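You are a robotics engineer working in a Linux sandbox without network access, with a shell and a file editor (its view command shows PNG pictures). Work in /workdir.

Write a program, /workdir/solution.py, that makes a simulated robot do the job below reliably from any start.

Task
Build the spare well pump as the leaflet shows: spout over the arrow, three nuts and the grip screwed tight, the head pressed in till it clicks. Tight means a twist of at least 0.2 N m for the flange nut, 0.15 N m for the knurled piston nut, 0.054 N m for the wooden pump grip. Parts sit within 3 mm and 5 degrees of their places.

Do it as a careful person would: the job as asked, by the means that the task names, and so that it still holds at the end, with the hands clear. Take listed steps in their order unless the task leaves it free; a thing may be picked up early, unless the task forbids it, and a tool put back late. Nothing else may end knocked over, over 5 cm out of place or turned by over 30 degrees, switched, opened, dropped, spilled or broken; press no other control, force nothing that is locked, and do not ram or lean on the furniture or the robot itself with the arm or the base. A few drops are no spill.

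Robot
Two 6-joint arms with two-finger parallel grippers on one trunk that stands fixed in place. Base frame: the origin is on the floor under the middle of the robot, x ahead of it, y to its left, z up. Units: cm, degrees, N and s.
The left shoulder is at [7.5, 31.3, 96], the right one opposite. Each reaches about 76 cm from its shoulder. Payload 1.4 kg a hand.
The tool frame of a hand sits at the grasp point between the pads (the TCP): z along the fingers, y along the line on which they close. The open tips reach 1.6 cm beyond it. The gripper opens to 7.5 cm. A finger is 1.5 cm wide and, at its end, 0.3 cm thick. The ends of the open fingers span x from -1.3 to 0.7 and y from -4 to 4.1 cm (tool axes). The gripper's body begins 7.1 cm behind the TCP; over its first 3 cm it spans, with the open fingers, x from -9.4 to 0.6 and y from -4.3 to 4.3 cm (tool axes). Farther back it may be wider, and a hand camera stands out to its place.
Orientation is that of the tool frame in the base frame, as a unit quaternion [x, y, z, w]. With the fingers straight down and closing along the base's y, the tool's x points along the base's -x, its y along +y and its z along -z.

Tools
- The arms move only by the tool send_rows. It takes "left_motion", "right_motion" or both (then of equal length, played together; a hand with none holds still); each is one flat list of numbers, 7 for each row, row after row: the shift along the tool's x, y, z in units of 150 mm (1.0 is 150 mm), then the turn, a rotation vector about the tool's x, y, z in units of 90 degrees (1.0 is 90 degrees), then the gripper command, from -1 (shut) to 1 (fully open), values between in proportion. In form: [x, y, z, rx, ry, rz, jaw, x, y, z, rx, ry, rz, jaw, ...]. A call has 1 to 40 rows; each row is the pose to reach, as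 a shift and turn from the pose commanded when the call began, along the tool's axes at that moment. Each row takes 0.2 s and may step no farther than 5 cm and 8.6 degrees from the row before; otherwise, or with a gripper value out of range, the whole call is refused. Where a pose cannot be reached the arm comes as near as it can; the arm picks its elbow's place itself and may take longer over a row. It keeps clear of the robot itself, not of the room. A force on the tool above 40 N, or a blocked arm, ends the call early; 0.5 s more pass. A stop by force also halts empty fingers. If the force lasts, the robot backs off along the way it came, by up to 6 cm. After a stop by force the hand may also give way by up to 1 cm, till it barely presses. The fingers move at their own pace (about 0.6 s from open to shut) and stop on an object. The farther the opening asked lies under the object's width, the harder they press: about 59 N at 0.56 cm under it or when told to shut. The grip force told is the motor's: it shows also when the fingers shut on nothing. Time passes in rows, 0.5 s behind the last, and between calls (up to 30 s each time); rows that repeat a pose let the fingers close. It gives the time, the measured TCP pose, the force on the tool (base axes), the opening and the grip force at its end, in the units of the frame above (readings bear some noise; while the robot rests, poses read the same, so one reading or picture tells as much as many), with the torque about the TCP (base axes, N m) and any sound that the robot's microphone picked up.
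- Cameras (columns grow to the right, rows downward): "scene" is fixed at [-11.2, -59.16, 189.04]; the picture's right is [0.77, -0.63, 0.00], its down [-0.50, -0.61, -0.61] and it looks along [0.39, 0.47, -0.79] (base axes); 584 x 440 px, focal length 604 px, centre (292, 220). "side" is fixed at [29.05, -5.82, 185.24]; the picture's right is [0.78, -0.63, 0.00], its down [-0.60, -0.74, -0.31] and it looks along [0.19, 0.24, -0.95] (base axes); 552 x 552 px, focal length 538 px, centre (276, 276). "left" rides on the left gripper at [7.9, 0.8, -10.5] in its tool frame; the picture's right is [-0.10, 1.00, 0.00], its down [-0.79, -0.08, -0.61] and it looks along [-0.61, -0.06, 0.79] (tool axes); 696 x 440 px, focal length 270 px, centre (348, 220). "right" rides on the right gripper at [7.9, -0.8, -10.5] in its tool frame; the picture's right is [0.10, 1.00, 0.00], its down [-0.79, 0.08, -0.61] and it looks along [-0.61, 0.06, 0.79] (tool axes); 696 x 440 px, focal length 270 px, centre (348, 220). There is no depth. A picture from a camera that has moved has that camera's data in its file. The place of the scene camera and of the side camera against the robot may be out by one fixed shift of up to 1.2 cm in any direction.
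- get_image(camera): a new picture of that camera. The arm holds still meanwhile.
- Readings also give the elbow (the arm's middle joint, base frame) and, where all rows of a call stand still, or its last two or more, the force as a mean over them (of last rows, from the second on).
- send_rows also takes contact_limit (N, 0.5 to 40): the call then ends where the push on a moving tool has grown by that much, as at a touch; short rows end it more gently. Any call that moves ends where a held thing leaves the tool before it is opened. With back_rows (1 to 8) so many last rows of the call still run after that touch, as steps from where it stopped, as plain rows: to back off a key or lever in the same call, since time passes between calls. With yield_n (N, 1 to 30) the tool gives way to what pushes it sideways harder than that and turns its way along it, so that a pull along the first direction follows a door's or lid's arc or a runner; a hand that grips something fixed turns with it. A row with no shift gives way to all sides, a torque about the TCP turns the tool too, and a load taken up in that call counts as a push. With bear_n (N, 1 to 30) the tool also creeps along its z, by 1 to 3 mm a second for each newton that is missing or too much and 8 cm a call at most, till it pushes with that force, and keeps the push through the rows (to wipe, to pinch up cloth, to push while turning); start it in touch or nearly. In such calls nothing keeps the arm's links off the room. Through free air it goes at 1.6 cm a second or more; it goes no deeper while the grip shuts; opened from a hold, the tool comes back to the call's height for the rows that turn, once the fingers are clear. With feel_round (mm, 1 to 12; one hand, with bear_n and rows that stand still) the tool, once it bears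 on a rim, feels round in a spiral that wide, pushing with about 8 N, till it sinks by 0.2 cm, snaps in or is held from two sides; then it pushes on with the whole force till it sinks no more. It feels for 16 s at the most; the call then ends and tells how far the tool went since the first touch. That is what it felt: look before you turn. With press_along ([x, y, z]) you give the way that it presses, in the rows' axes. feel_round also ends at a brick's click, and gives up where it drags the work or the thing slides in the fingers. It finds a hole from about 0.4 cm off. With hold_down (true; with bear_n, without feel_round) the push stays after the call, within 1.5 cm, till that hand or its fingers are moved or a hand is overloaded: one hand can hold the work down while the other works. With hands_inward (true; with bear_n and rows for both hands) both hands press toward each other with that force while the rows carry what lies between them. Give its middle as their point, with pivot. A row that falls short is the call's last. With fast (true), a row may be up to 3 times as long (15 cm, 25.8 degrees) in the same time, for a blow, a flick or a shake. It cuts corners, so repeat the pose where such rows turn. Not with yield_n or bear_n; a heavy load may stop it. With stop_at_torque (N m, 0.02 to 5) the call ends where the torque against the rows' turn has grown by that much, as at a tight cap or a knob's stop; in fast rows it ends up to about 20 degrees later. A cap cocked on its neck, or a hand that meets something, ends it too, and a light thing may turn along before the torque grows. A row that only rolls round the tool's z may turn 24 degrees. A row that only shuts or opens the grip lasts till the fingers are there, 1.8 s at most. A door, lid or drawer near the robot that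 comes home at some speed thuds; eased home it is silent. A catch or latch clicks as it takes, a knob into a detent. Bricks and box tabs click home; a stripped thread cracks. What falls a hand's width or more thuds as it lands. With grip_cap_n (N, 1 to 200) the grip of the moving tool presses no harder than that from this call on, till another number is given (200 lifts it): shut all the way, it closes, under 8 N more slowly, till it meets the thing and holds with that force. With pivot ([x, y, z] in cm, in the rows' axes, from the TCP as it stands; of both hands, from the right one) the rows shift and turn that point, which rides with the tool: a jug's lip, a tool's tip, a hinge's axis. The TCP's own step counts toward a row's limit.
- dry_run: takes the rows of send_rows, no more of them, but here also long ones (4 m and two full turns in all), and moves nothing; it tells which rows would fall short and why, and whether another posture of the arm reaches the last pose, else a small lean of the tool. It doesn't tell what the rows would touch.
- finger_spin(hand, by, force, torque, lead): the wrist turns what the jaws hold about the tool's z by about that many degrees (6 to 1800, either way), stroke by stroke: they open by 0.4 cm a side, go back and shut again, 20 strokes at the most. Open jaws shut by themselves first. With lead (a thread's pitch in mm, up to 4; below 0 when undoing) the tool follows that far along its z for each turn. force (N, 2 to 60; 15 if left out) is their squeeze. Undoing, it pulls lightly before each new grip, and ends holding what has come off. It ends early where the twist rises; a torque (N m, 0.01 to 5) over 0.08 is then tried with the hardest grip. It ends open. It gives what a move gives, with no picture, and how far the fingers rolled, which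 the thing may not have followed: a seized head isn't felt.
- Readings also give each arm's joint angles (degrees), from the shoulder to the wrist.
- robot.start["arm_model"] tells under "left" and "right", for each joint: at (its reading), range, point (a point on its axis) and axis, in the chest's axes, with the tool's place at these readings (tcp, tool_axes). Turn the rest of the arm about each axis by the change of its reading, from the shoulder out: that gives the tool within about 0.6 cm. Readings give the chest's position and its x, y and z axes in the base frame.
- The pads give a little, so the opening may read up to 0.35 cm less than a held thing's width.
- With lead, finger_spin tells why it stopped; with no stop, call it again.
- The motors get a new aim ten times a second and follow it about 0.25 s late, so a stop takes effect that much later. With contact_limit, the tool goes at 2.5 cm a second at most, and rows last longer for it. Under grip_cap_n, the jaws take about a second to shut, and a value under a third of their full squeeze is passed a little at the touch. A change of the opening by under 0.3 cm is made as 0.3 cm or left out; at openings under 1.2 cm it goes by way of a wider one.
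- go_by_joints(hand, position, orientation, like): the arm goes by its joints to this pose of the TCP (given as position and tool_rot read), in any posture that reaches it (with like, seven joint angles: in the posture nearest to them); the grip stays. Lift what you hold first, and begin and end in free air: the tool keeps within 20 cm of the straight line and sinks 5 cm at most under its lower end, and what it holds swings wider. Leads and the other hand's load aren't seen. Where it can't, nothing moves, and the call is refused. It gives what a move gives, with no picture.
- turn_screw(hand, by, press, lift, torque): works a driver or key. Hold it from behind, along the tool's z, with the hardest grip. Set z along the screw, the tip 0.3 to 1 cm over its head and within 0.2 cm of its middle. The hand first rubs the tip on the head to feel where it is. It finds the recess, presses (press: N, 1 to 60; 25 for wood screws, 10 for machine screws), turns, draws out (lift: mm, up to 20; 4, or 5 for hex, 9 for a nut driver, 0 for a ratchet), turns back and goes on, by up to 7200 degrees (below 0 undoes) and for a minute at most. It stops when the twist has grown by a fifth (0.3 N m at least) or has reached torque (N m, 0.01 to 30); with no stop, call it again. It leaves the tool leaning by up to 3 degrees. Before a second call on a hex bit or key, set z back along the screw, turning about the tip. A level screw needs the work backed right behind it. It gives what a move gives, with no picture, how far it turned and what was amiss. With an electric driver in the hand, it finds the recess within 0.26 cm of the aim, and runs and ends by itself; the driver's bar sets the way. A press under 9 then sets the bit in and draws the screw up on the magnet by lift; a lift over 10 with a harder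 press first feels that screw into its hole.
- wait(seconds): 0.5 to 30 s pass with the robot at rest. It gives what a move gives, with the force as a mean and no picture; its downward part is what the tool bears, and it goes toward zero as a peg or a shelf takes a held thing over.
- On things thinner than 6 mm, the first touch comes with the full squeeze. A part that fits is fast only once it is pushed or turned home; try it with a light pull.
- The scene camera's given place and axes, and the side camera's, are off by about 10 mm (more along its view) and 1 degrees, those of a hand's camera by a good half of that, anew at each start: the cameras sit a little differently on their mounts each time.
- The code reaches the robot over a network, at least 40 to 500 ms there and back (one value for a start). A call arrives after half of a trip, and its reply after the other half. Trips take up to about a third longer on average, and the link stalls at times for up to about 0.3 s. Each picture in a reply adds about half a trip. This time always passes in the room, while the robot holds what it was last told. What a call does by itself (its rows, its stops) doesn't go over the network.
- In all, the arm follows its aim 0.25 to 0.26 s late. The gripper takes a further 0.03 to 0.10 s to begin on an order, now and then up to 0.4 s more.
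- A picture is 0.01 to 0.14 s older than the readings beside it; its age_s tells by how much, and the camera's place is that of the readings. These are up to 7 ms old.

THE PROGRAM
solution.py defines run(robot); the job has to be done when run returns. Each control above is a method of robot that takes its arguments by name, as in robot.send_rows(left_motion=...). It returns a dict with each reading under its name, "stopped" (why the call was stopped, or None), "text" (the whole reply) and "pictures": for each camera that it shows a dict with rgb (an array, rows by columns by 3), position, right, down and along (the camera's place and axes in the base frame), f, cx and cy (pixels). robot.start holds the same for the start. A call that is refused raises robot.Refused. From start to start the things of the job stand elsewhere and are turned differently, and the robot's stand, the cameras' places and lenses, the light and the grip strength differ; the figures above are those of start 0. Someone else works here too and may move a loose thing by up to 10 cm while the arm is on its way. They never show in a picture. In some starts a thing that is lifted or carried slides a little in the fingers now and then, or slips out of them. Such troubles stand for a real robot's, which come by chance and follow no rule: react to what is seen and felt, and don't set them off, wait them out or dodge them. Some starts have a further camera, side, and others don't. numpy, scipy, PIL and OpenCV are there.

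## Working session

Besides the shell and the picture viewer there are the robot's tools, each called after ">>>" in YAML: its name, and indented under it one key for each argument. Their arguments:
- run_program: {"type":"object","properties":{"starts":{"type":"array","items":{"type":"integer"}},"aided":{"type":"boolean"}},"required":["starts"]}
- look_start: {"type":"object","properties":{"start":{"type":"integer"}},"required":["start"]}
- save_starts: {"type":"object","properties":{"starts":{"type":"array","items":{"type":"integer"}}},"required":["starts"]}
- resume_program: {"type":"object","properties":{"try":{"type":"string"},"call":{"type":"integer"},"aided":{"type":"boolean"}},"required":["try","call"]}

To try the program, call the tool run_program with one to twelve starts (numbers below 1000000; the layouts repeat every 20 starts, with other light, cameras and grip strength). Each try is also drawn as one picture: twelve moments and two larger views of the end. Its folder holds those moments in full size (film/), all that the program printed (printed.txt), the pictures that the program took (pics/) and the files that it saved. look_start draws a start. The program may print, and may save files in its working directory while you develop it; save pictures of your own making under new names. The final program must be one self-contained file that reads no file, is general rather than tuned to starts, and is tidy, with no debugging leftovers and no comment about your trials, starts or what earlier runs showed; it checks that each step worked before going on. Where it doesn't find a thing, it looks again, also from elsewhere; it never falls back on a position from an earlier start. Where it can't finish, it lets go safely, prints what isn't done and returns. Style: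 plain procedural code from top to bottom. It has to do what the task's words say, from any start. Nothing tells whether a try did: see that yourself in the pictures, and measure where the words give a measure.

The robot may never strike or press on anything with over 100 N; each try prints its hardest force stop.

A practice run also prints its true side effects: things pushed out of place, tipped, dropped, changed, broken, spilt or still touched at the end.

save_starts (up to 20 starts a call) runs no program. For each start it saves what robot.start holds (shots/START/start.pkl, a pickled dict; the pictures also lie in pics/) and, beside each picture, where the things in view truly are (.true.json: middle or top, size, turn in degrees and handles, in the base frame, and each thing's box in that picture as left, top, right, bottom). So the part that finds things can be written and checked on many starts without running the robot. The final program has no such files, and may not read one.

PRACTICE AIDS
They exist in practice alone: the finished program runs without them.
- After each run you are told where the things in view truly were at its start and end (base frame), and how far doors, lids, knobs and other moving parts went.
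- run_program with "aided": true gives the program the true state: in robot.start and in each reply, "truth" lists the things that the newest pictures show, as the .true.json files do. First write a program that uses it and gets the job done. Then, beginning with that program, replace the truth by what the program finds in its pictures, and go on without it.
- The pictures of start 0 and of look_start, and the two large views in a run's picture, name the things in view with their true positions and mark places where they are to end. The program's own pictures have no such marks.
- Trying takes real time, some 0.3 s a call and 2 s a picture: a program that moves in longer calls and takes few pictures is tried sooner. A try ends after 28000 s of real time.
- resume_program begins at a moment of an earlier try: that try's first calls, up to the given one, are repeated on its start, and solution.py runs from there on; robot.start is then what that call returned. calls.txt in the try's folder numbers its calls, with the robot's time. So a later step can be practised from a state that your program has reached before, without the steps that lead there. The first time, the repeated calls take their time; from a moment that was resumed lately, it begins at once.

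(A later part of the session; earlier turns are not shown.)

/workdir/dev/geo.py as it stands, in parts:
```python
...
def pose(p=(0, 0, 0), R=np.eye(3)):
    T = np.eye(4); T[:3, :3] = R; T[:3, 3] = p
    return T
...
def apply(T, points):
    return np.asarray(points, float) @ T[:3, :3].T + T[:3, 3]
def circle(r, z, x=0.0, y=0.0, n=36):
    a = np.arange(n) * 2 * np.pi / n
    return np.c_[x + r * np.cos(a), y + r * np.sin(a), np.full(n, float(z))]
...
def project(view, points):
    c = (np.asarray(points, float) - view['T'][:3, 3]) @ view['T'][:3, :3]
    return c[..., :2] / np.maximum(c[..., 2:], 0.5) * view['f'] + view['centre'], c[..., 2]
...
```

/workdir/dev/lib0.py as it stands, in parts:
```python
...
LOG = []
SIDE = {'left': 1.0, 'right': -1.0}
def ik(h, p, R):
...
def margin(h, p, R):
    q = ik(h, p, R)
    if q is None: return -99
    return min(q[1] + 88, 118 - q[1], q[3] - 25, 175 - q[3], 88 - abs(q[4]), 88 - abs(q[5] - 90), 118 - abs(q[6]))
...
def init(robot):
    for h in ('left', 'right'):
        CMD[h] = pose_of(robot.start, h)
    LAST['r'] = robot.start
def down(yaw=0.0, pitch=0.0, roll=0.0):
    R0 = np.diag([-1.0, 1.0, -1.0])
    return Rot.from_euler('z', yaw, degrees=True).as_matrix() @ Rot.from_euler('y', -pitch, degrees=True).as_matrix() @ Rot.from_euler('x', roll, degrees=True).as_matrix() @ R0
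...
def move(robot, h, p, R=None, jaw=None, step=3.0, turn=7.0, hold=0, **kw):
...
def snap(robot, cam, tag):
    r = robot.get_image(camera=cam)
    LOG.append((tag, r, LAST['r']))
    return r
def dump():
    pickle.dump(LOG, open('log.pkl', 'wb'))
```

View /workdir/v/a.png

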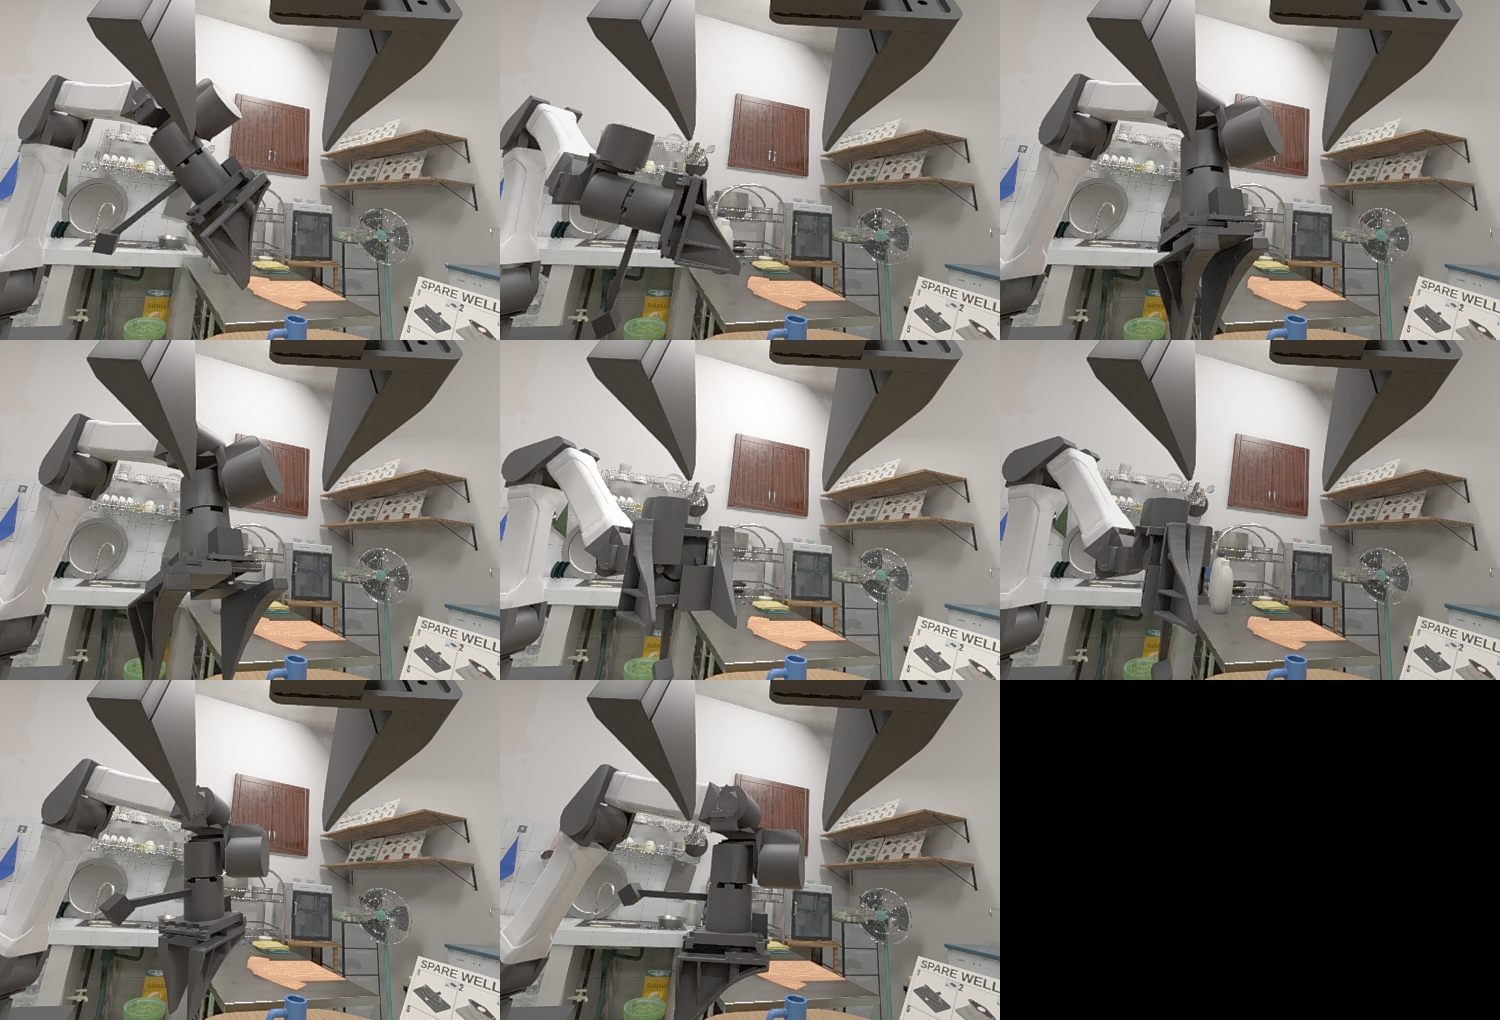

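```bash
cd /workdir/dev; python3 - <<'E'
import pickle,cv2,numpy as np
from geo import *
L=pickle.load(open('../runs/008_start0/log.pkl','rb'))
t=[]
for i in (0,1,7,3):
    tag,r,last=L[i]; p=r['pictures']['right']
    v=dict(T=pose(p['position'],np.array([p['right'],p['down'],p['along']]).T),f=p['f'],centre=np.array([p['cx'],p['cy']])-0.5)
    Tt=pose(last['left_position'],Rot.from_quat(last['left_tool_rot']).as_matrix())
    im=(255*(p['rgb'][:,:,::-1]/255.)**0.6).astype(np.uint8); k=4
    im=cv2.resize(im,None,fx=k,fy=k,interpolation=cv2.INTER_CUBIC)
    g=last['left_finger_gap']/2
    eye=apply(np.linalg.inv(Tt),v['T'][:3,3]); y=np.sign(eye[1])*g
    for x in range(-10,11,2):
        for z in range(-20,3,2):
            u=project(v,apply(Tt,[x,y,z]))[0]; cv2.circle(im,tuple(((u+.5)*k).astype(int)),4 if x==0 and z==0 else 2,(0,255,0) if x and z else (0,0,255),-1)
    c=((project(v,apply(Tt,[-1,0,-8]))[0]+.5)*k).astype(int)
    im=cv2.copyMakeBorder(im,500,500,500,500,0)[c[1]+50:c[1]+950,c[0]+50:c[0]+950]
    t.append(im[::-1,::-1])
cv2.imwrite('../v/a.png',np.vstack([np.hstack(t[:2]),np.hstack(t[2:])]))
E
```

```text
(no output)
```

View /workdir/v/a.png

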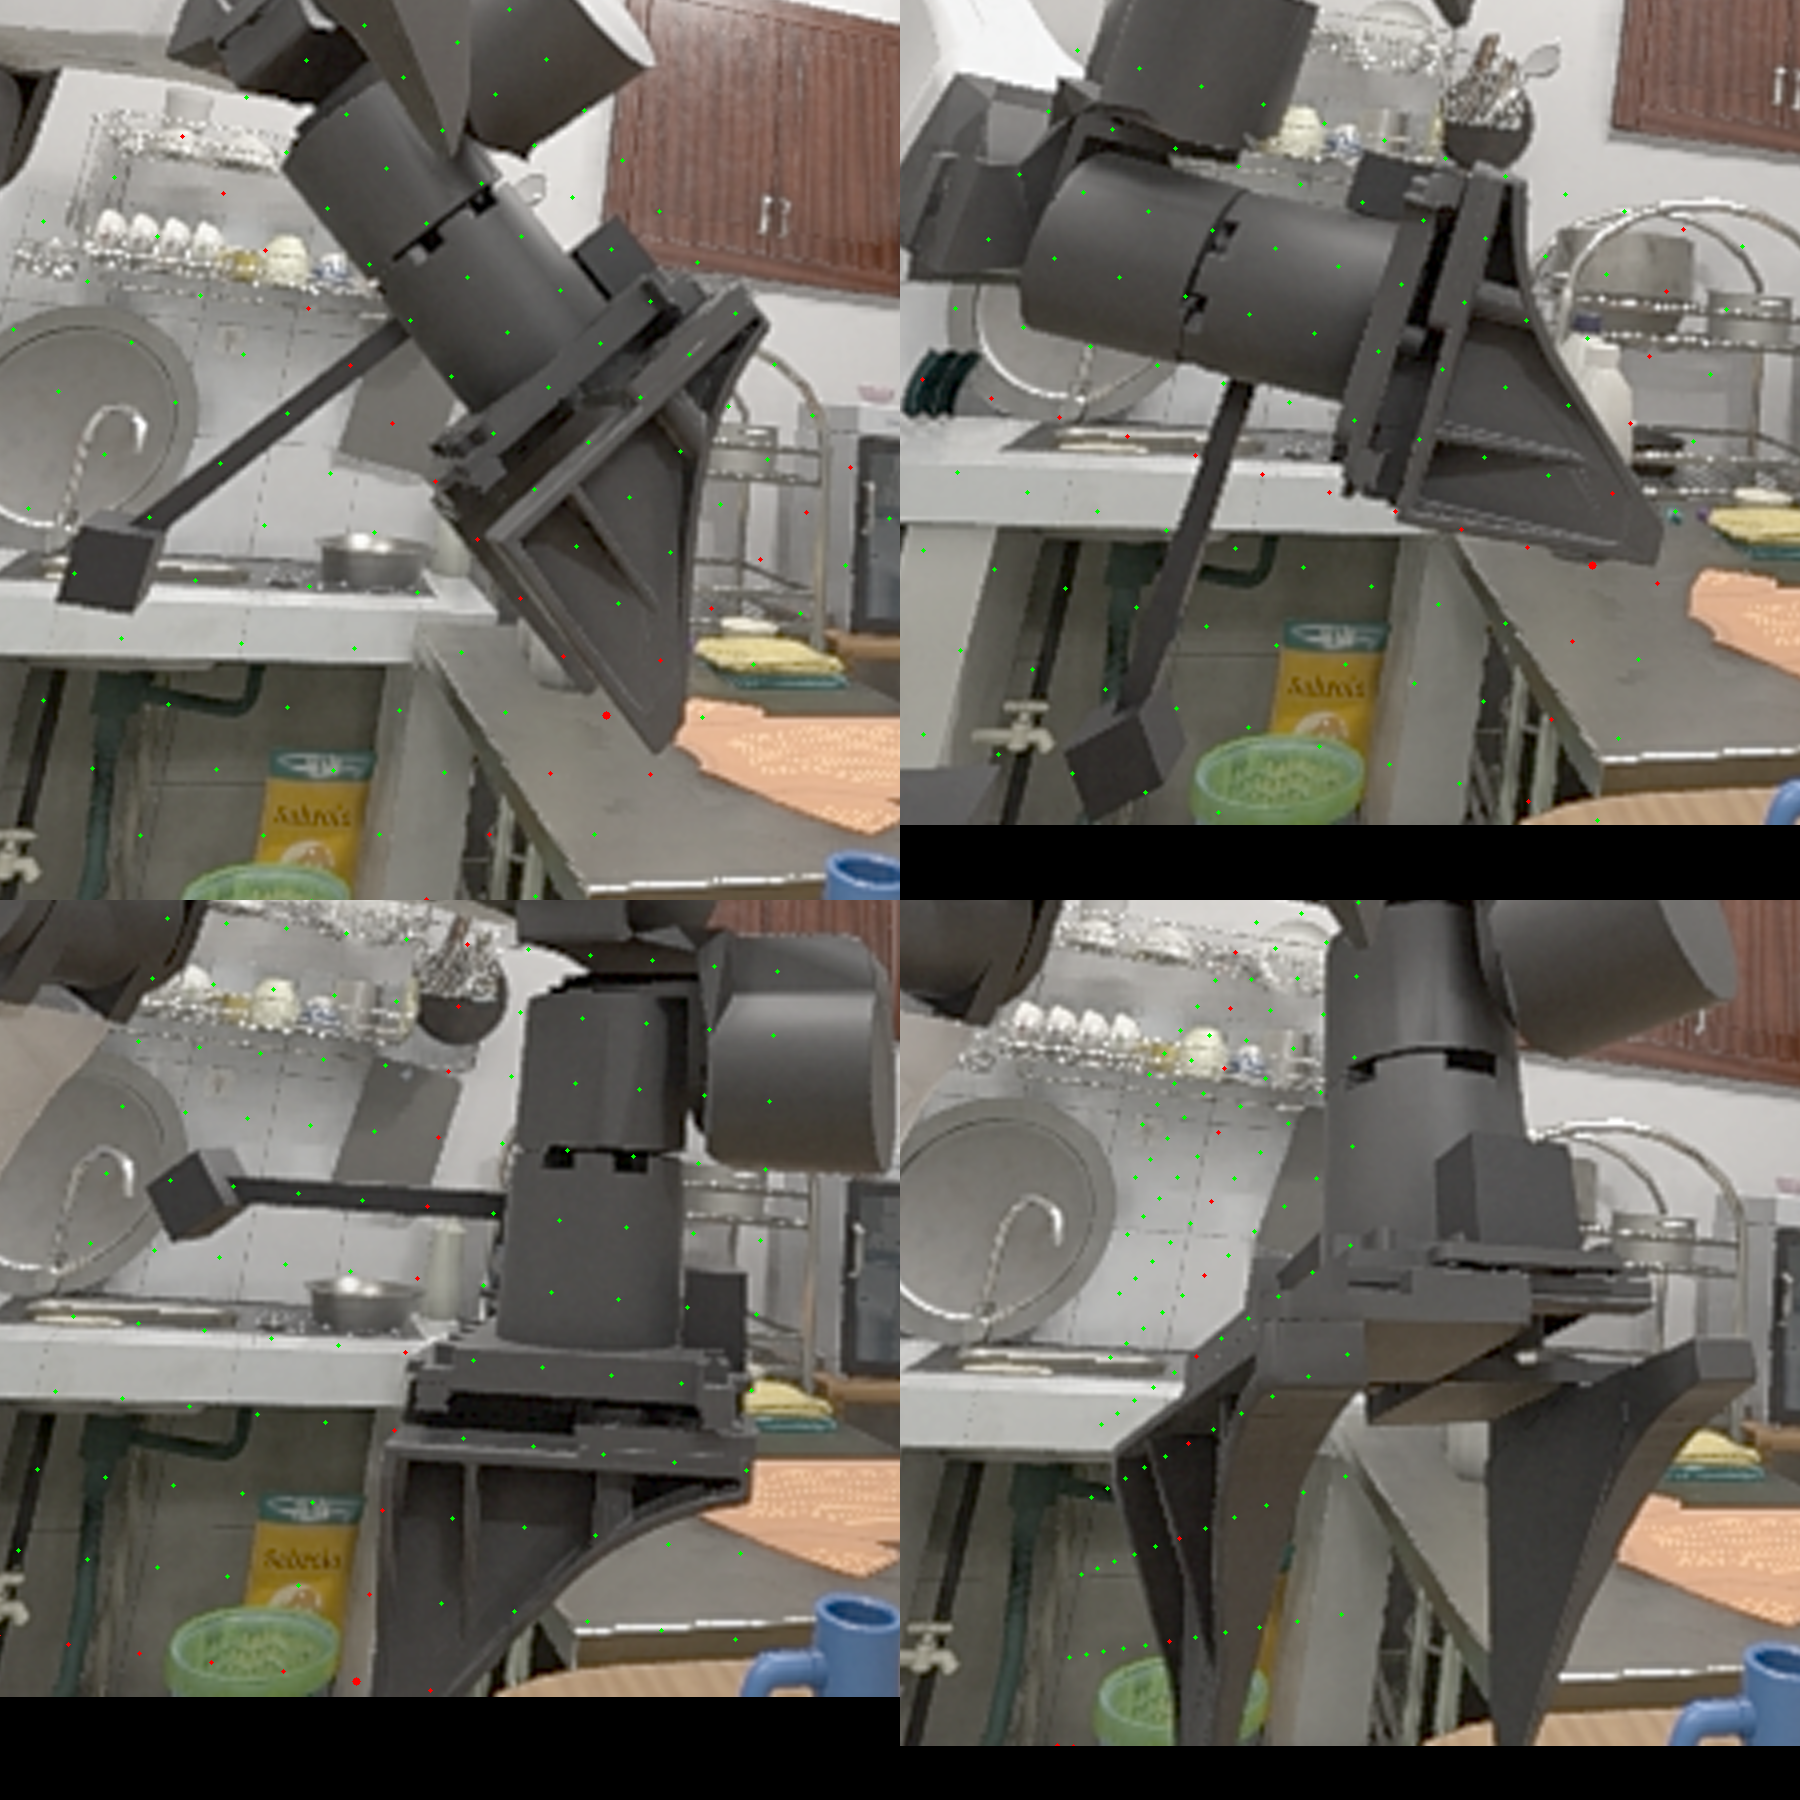

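```bash
cd /workdir
cat > dev/lay.py <<'E'
import json,glob,cv2,numpy as np
def layout(s):
    T={}
    for f in glob.glob(f'/workdir/shots/{s}/pics/*.true.json'):
        d=json.load(open(f)); L=d if isinstance(d,list) else d.get('things',d)
        for t in L: T[(t['name'],tuple(t['centre']))]=t
    return list(T.values())
if __name__=='__main__':
  tiles=[]
  for s in range(20):
    L=layout(s); im=np.full((250,440,3),255,np.uint8); k=3.6
    P=lambda p:(int(220-(p[1]-3)*k),int(250-(p[0]-20)*k))
    hd=[t for t in L if t['name']=='pump head'][0]['centre']
    def rect(c,sz,yaw,col):
        a=np.radians(yaw); u=np.array([np.cos(a),np.sin(a)]); w=np.array([-u[1],u[0]])
        cv2.polylines(im,[np.array([P(np.array(c[:2])+i*u*sz[0]/2+j*w*sz[1]/2) for i,j in((1,1),(1,-1),(-1,-1),(-1,1))])],True,col,1); return w
    rect([hd[0]-4,hd[1]+34],[84,32],-90,(150,150,150))
    for t in L:
        n=t['name']
        if 'board' in n: continue
        if any(w in n for w in('foot','gasket','barrel','grip')) or t.get('tilt',0)>50:
            w=rect(t['centre'],t['size'],t['yaw'],(0,0,0))
            if 'foot' in n: cv2.arrowedLine(im,P(t['centre']),P(np.array(t['centre'][:2])-6*w),(0,0,255),1); cv2.putText(im,str(int(t['yaw']+90)),P(t['centre']),0,0.45,(255,0,0),1)
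            if t.get('tilt',0)>50: print(s,t)
        else:
            cv2.circle(im,P(t['centre']),int(t['size'][0]/2*k),(0,0,0),1)
        if not any(w in n for w in('foot','gasket','barrel','grip','head')): cv2.putText(im,{'brass poppet':'pop','flange nut':'n','knurled piston nut':'K','leather seal':'S','pump piston':'PIS'}[n],P(np.array(t['centre'][:2])+[1,-2]),0,0.4,(0,120,0),1)
    cv2.circle(im,P([49,2]),3,(0,0,255),-1)
    for b in (30,-30): cv2.circle(im,P([6,b]),int(54*k),(220,200,200),1)
    cv2.putText(im,str(s),(5,20),0,0.6,(0,0,255),2); tiles.append(im)
  cv2.imwrite('/workdir/v/a.png',np.vstack([np.hstack(tiles[i:i+4]) for i in range(0,20,4)]))
E
python3 dev/lay.py
```

```text
2 {'name': 'knurled piston nut', 'centre': [38.2, -14.3, 73.2], 'size': [2.5, 2.5, 2.6], 'yaw': -84.0, 'tilt': 90, 'foot_top_z': [71.5, 74.8], 'box': [137, 168, 166, 192]}
9 {'name': 'pump piston', 'centre': [47.1, -51.4, 73.2], 'size': [4.1, 4.1, 16.5], 'yaw': -166.0, 'tilt': 97, 'foot_top_z': [69.4, 76.9], 'box': [11, 224, 99, 247]}
15 {'name': 'knurled piston nut', 'centre': [43.0, 31.0, 73.2], 'size': [2.5, 2.5, 2.6], 'yaw': 93.0, 'tilt': 90, 'foot_top_z': [71.5, 74.8], 'box': [431, 157, 448, 179]}
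19 {'name': 'pump piston', 'centre': [59.3, -40.1, 73.2], 'size': [4.1, 4.1, 16.5], 'yaw': 147.0, 'tilt': 96, 'foot_top_z': [70.0, 76.5], 'box': [42, 231, 120, 253]}
```

View /workdir/v/a.png

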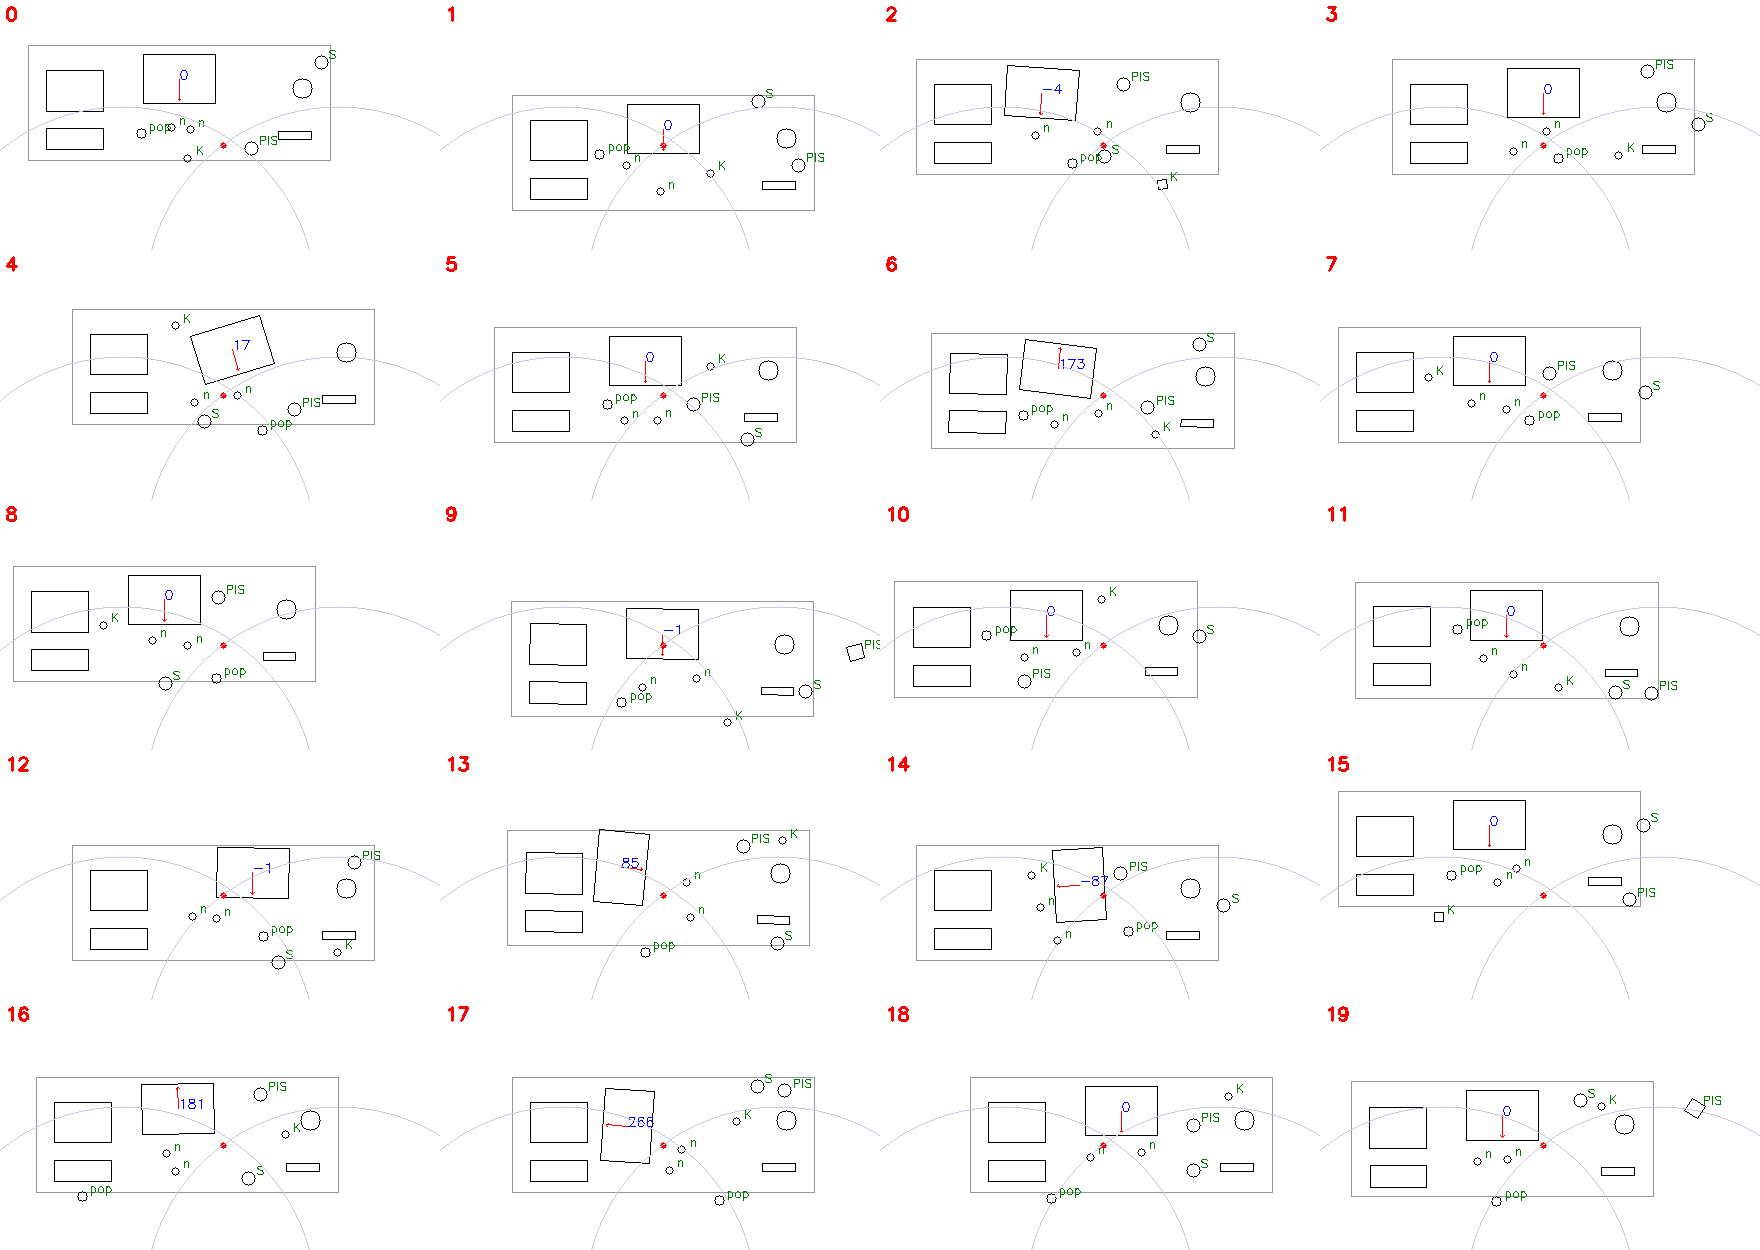

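```bash
cd /workdir/dev; python3 - <<'E'
exec(open('lib0.py').read())
import pickle
for s in range(0,20,3):
    st=pickle.load(open(f'../shots/{s}/start.pkl','rb')); print(s,st['chest position'],st['left_position'],st['right_position'],st['left_tool_rot'],list(st['pictures']))
p=st['pictures']['left']; print({k:v for k,v in p.items() if k!='rgb'})
print([k for k in st])
for h in ('left','right'):
  s=SIDE[h]
  for p,yaw,pitch in (([28,8,111],0,20),([28,12,114],0,20),([28,14,116],0,25),([30,25,104],-50,10),([35,15,100],40,10),([36,30,100],0,10),([36,0,100],-25,15),([34,22,102],-75,15)):
    q=[p[0],p[1]*s,p[2]]; print(h,p,yaw,pitch,margin(h,q,down(yaw*s,pitch)),ik(h,q,down(yaw*s,pitch)))
  break
E
```

```text
0 [0.01, 0.02, 96.0] [23.38, 48.9, 100.16] [28.33, -43.2, 95.64] [-0.002, 1.0, 0.004, -0.001] ['scene', 'right', 'left', 'side']
3 [-0.0, 0.0, 96.01] [28.36, 42.63, 95.57] [32.88, -21.83, 99.26] [-0.001, 1.0, 0.004, 0.0] ['scene', 'right', 'left', 'side']
6 [-0.0, -0.01, 96.01] [36.97, 21.28, 95.81] [26.46, -6.81, 100.96] [0.001, 1.0, -0.004, 0.001] ['scene', 'right', 'left', 'side']
9 [-0.03, 0.02, 96.02] [26.7, 5.71, 100.3] [30.94, -24.48, 97.78] [0.001, 1.0, -0.002, -0.001] ['scene', 'right', 'left', 'side']
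12 [0.0, -0.01, 96.01] [30.35, 38.79, 95.6] [34.54, -31.63, 95.86] [-0.001, 1.0, 0.004, -0.002] ['scene', 'right', 'left', 'side']
15 [0.01, -0.01, 96.01] [28.18, 18.07, 102.34] [28.49, -42.3, 95.47] [0.001, 1.0, 0.002, 0.001] ['scene', 'right', 'left', 'side']
18 [0.01, 0.01, 96.01] [26.8, 5.37, 95.75] [31.75, -23.56, 95.72] [0.002, 1.0, -0.003, 0.0] ['scene', 'right', 'left', 'side']
{'position': array([ 18.8 ,   6.15, 106.19]), 'right': array([ 0.1 ,  0.99, -0.  ]), 'down': array([ 0.79, -0.08,  0.61]), 'along': array([ 0.61, -0.07, -0.79]), 'f': 269.8, 'cx': 348.0, 'cy': 220.0, 'age_s': 0.102}
['stopped', 'text', 't', 'left_position', 'left_tool_rot', 'left_force', 'left_wrist_torque', 'left_finger_gap', 'left_grip_force', 'left_joint angles', 'left_elbow', 'right_position', 'right_tool_rot', 'right_force', 'right_wrist_torque', 'right_finger_gap', 'right_grip_force', 'right_joint angles', 'right_elbow', 'chest position', 'chest axes', 'pictures', 'arm_model']
left [28, 8, 111] 0 20 -6.323230909184204 [ 47.1   10.62   0.    61.14  94.32 104.51  45.32]
left [28, 12, 114] 0 20 -12.813033157775621 [ 41.36   8.55   0.    55.35 100.81 103.06  39.6 ]
left [28, 14, 116] 0 25 -12.86708559373939 [ 40.16   4.9    0.    54.62 100.87 105.82  37.41]
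left [30, 25, 104] -50 10 5.784776981424017 [ 13.77  -4.     0.    93.69  82.22  84.11 -35.82]
left [35, 15, 100] 40 10 9.8155381388098 [25.05 12.26  0.   85.3  78.18 99.06 64.71]
left [36, 30, 100] 0 10 16.747797722635255 [-0.    6.6   0.   92.15 71.25 90.   -0.  ]
left [36, 0, 100] -25 15 12.020681085390464 [45.03 32.23  0.   57.66 75.98 95.08 19.39]
left [34, 22, 102] -75 15 10.089813121477775 [ 15.85   2.62   0.    91.65  77.91  77.16 -58.26]
```

```bash
cd /workdir; cat > dev/e7.py <<'E'
def print(*a): pass
def run(robot):
    init(robot)
    for h in ('right', 'left'):
        move(robot, h, [24, 40 * SIDE[h], 102], down(0, 10), step=4.5, turn=8.5)
    for h in ('left', 'right'):
        s = SIDE[h]
        for p, yaw, pitch, jaw in (([32, 10, 108], 0, 25, -1), ([34, 15, 100], 35, 10, 1), ([38, 28, 100], 0, 15, -1), ([36, 22, 101], -65, 18, 1)):
            move(robot, h, [p[0], p[1] * s, p[2]], down(yaw * s, pitch), step=4.5, turn=8.5, hold=3, jaw=jaw)
            snap(robot, h, 'v')
        move(robot, h, [24, 40 * SIDE[h], 102], down(0, 10), step=4.5, turn=8.5)
    LOG.append(('start', robot.start, robot.start))
    dump()
E
cat dev/lib0.py dev/e7.py > solution.py
```

```text
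(no output)
```

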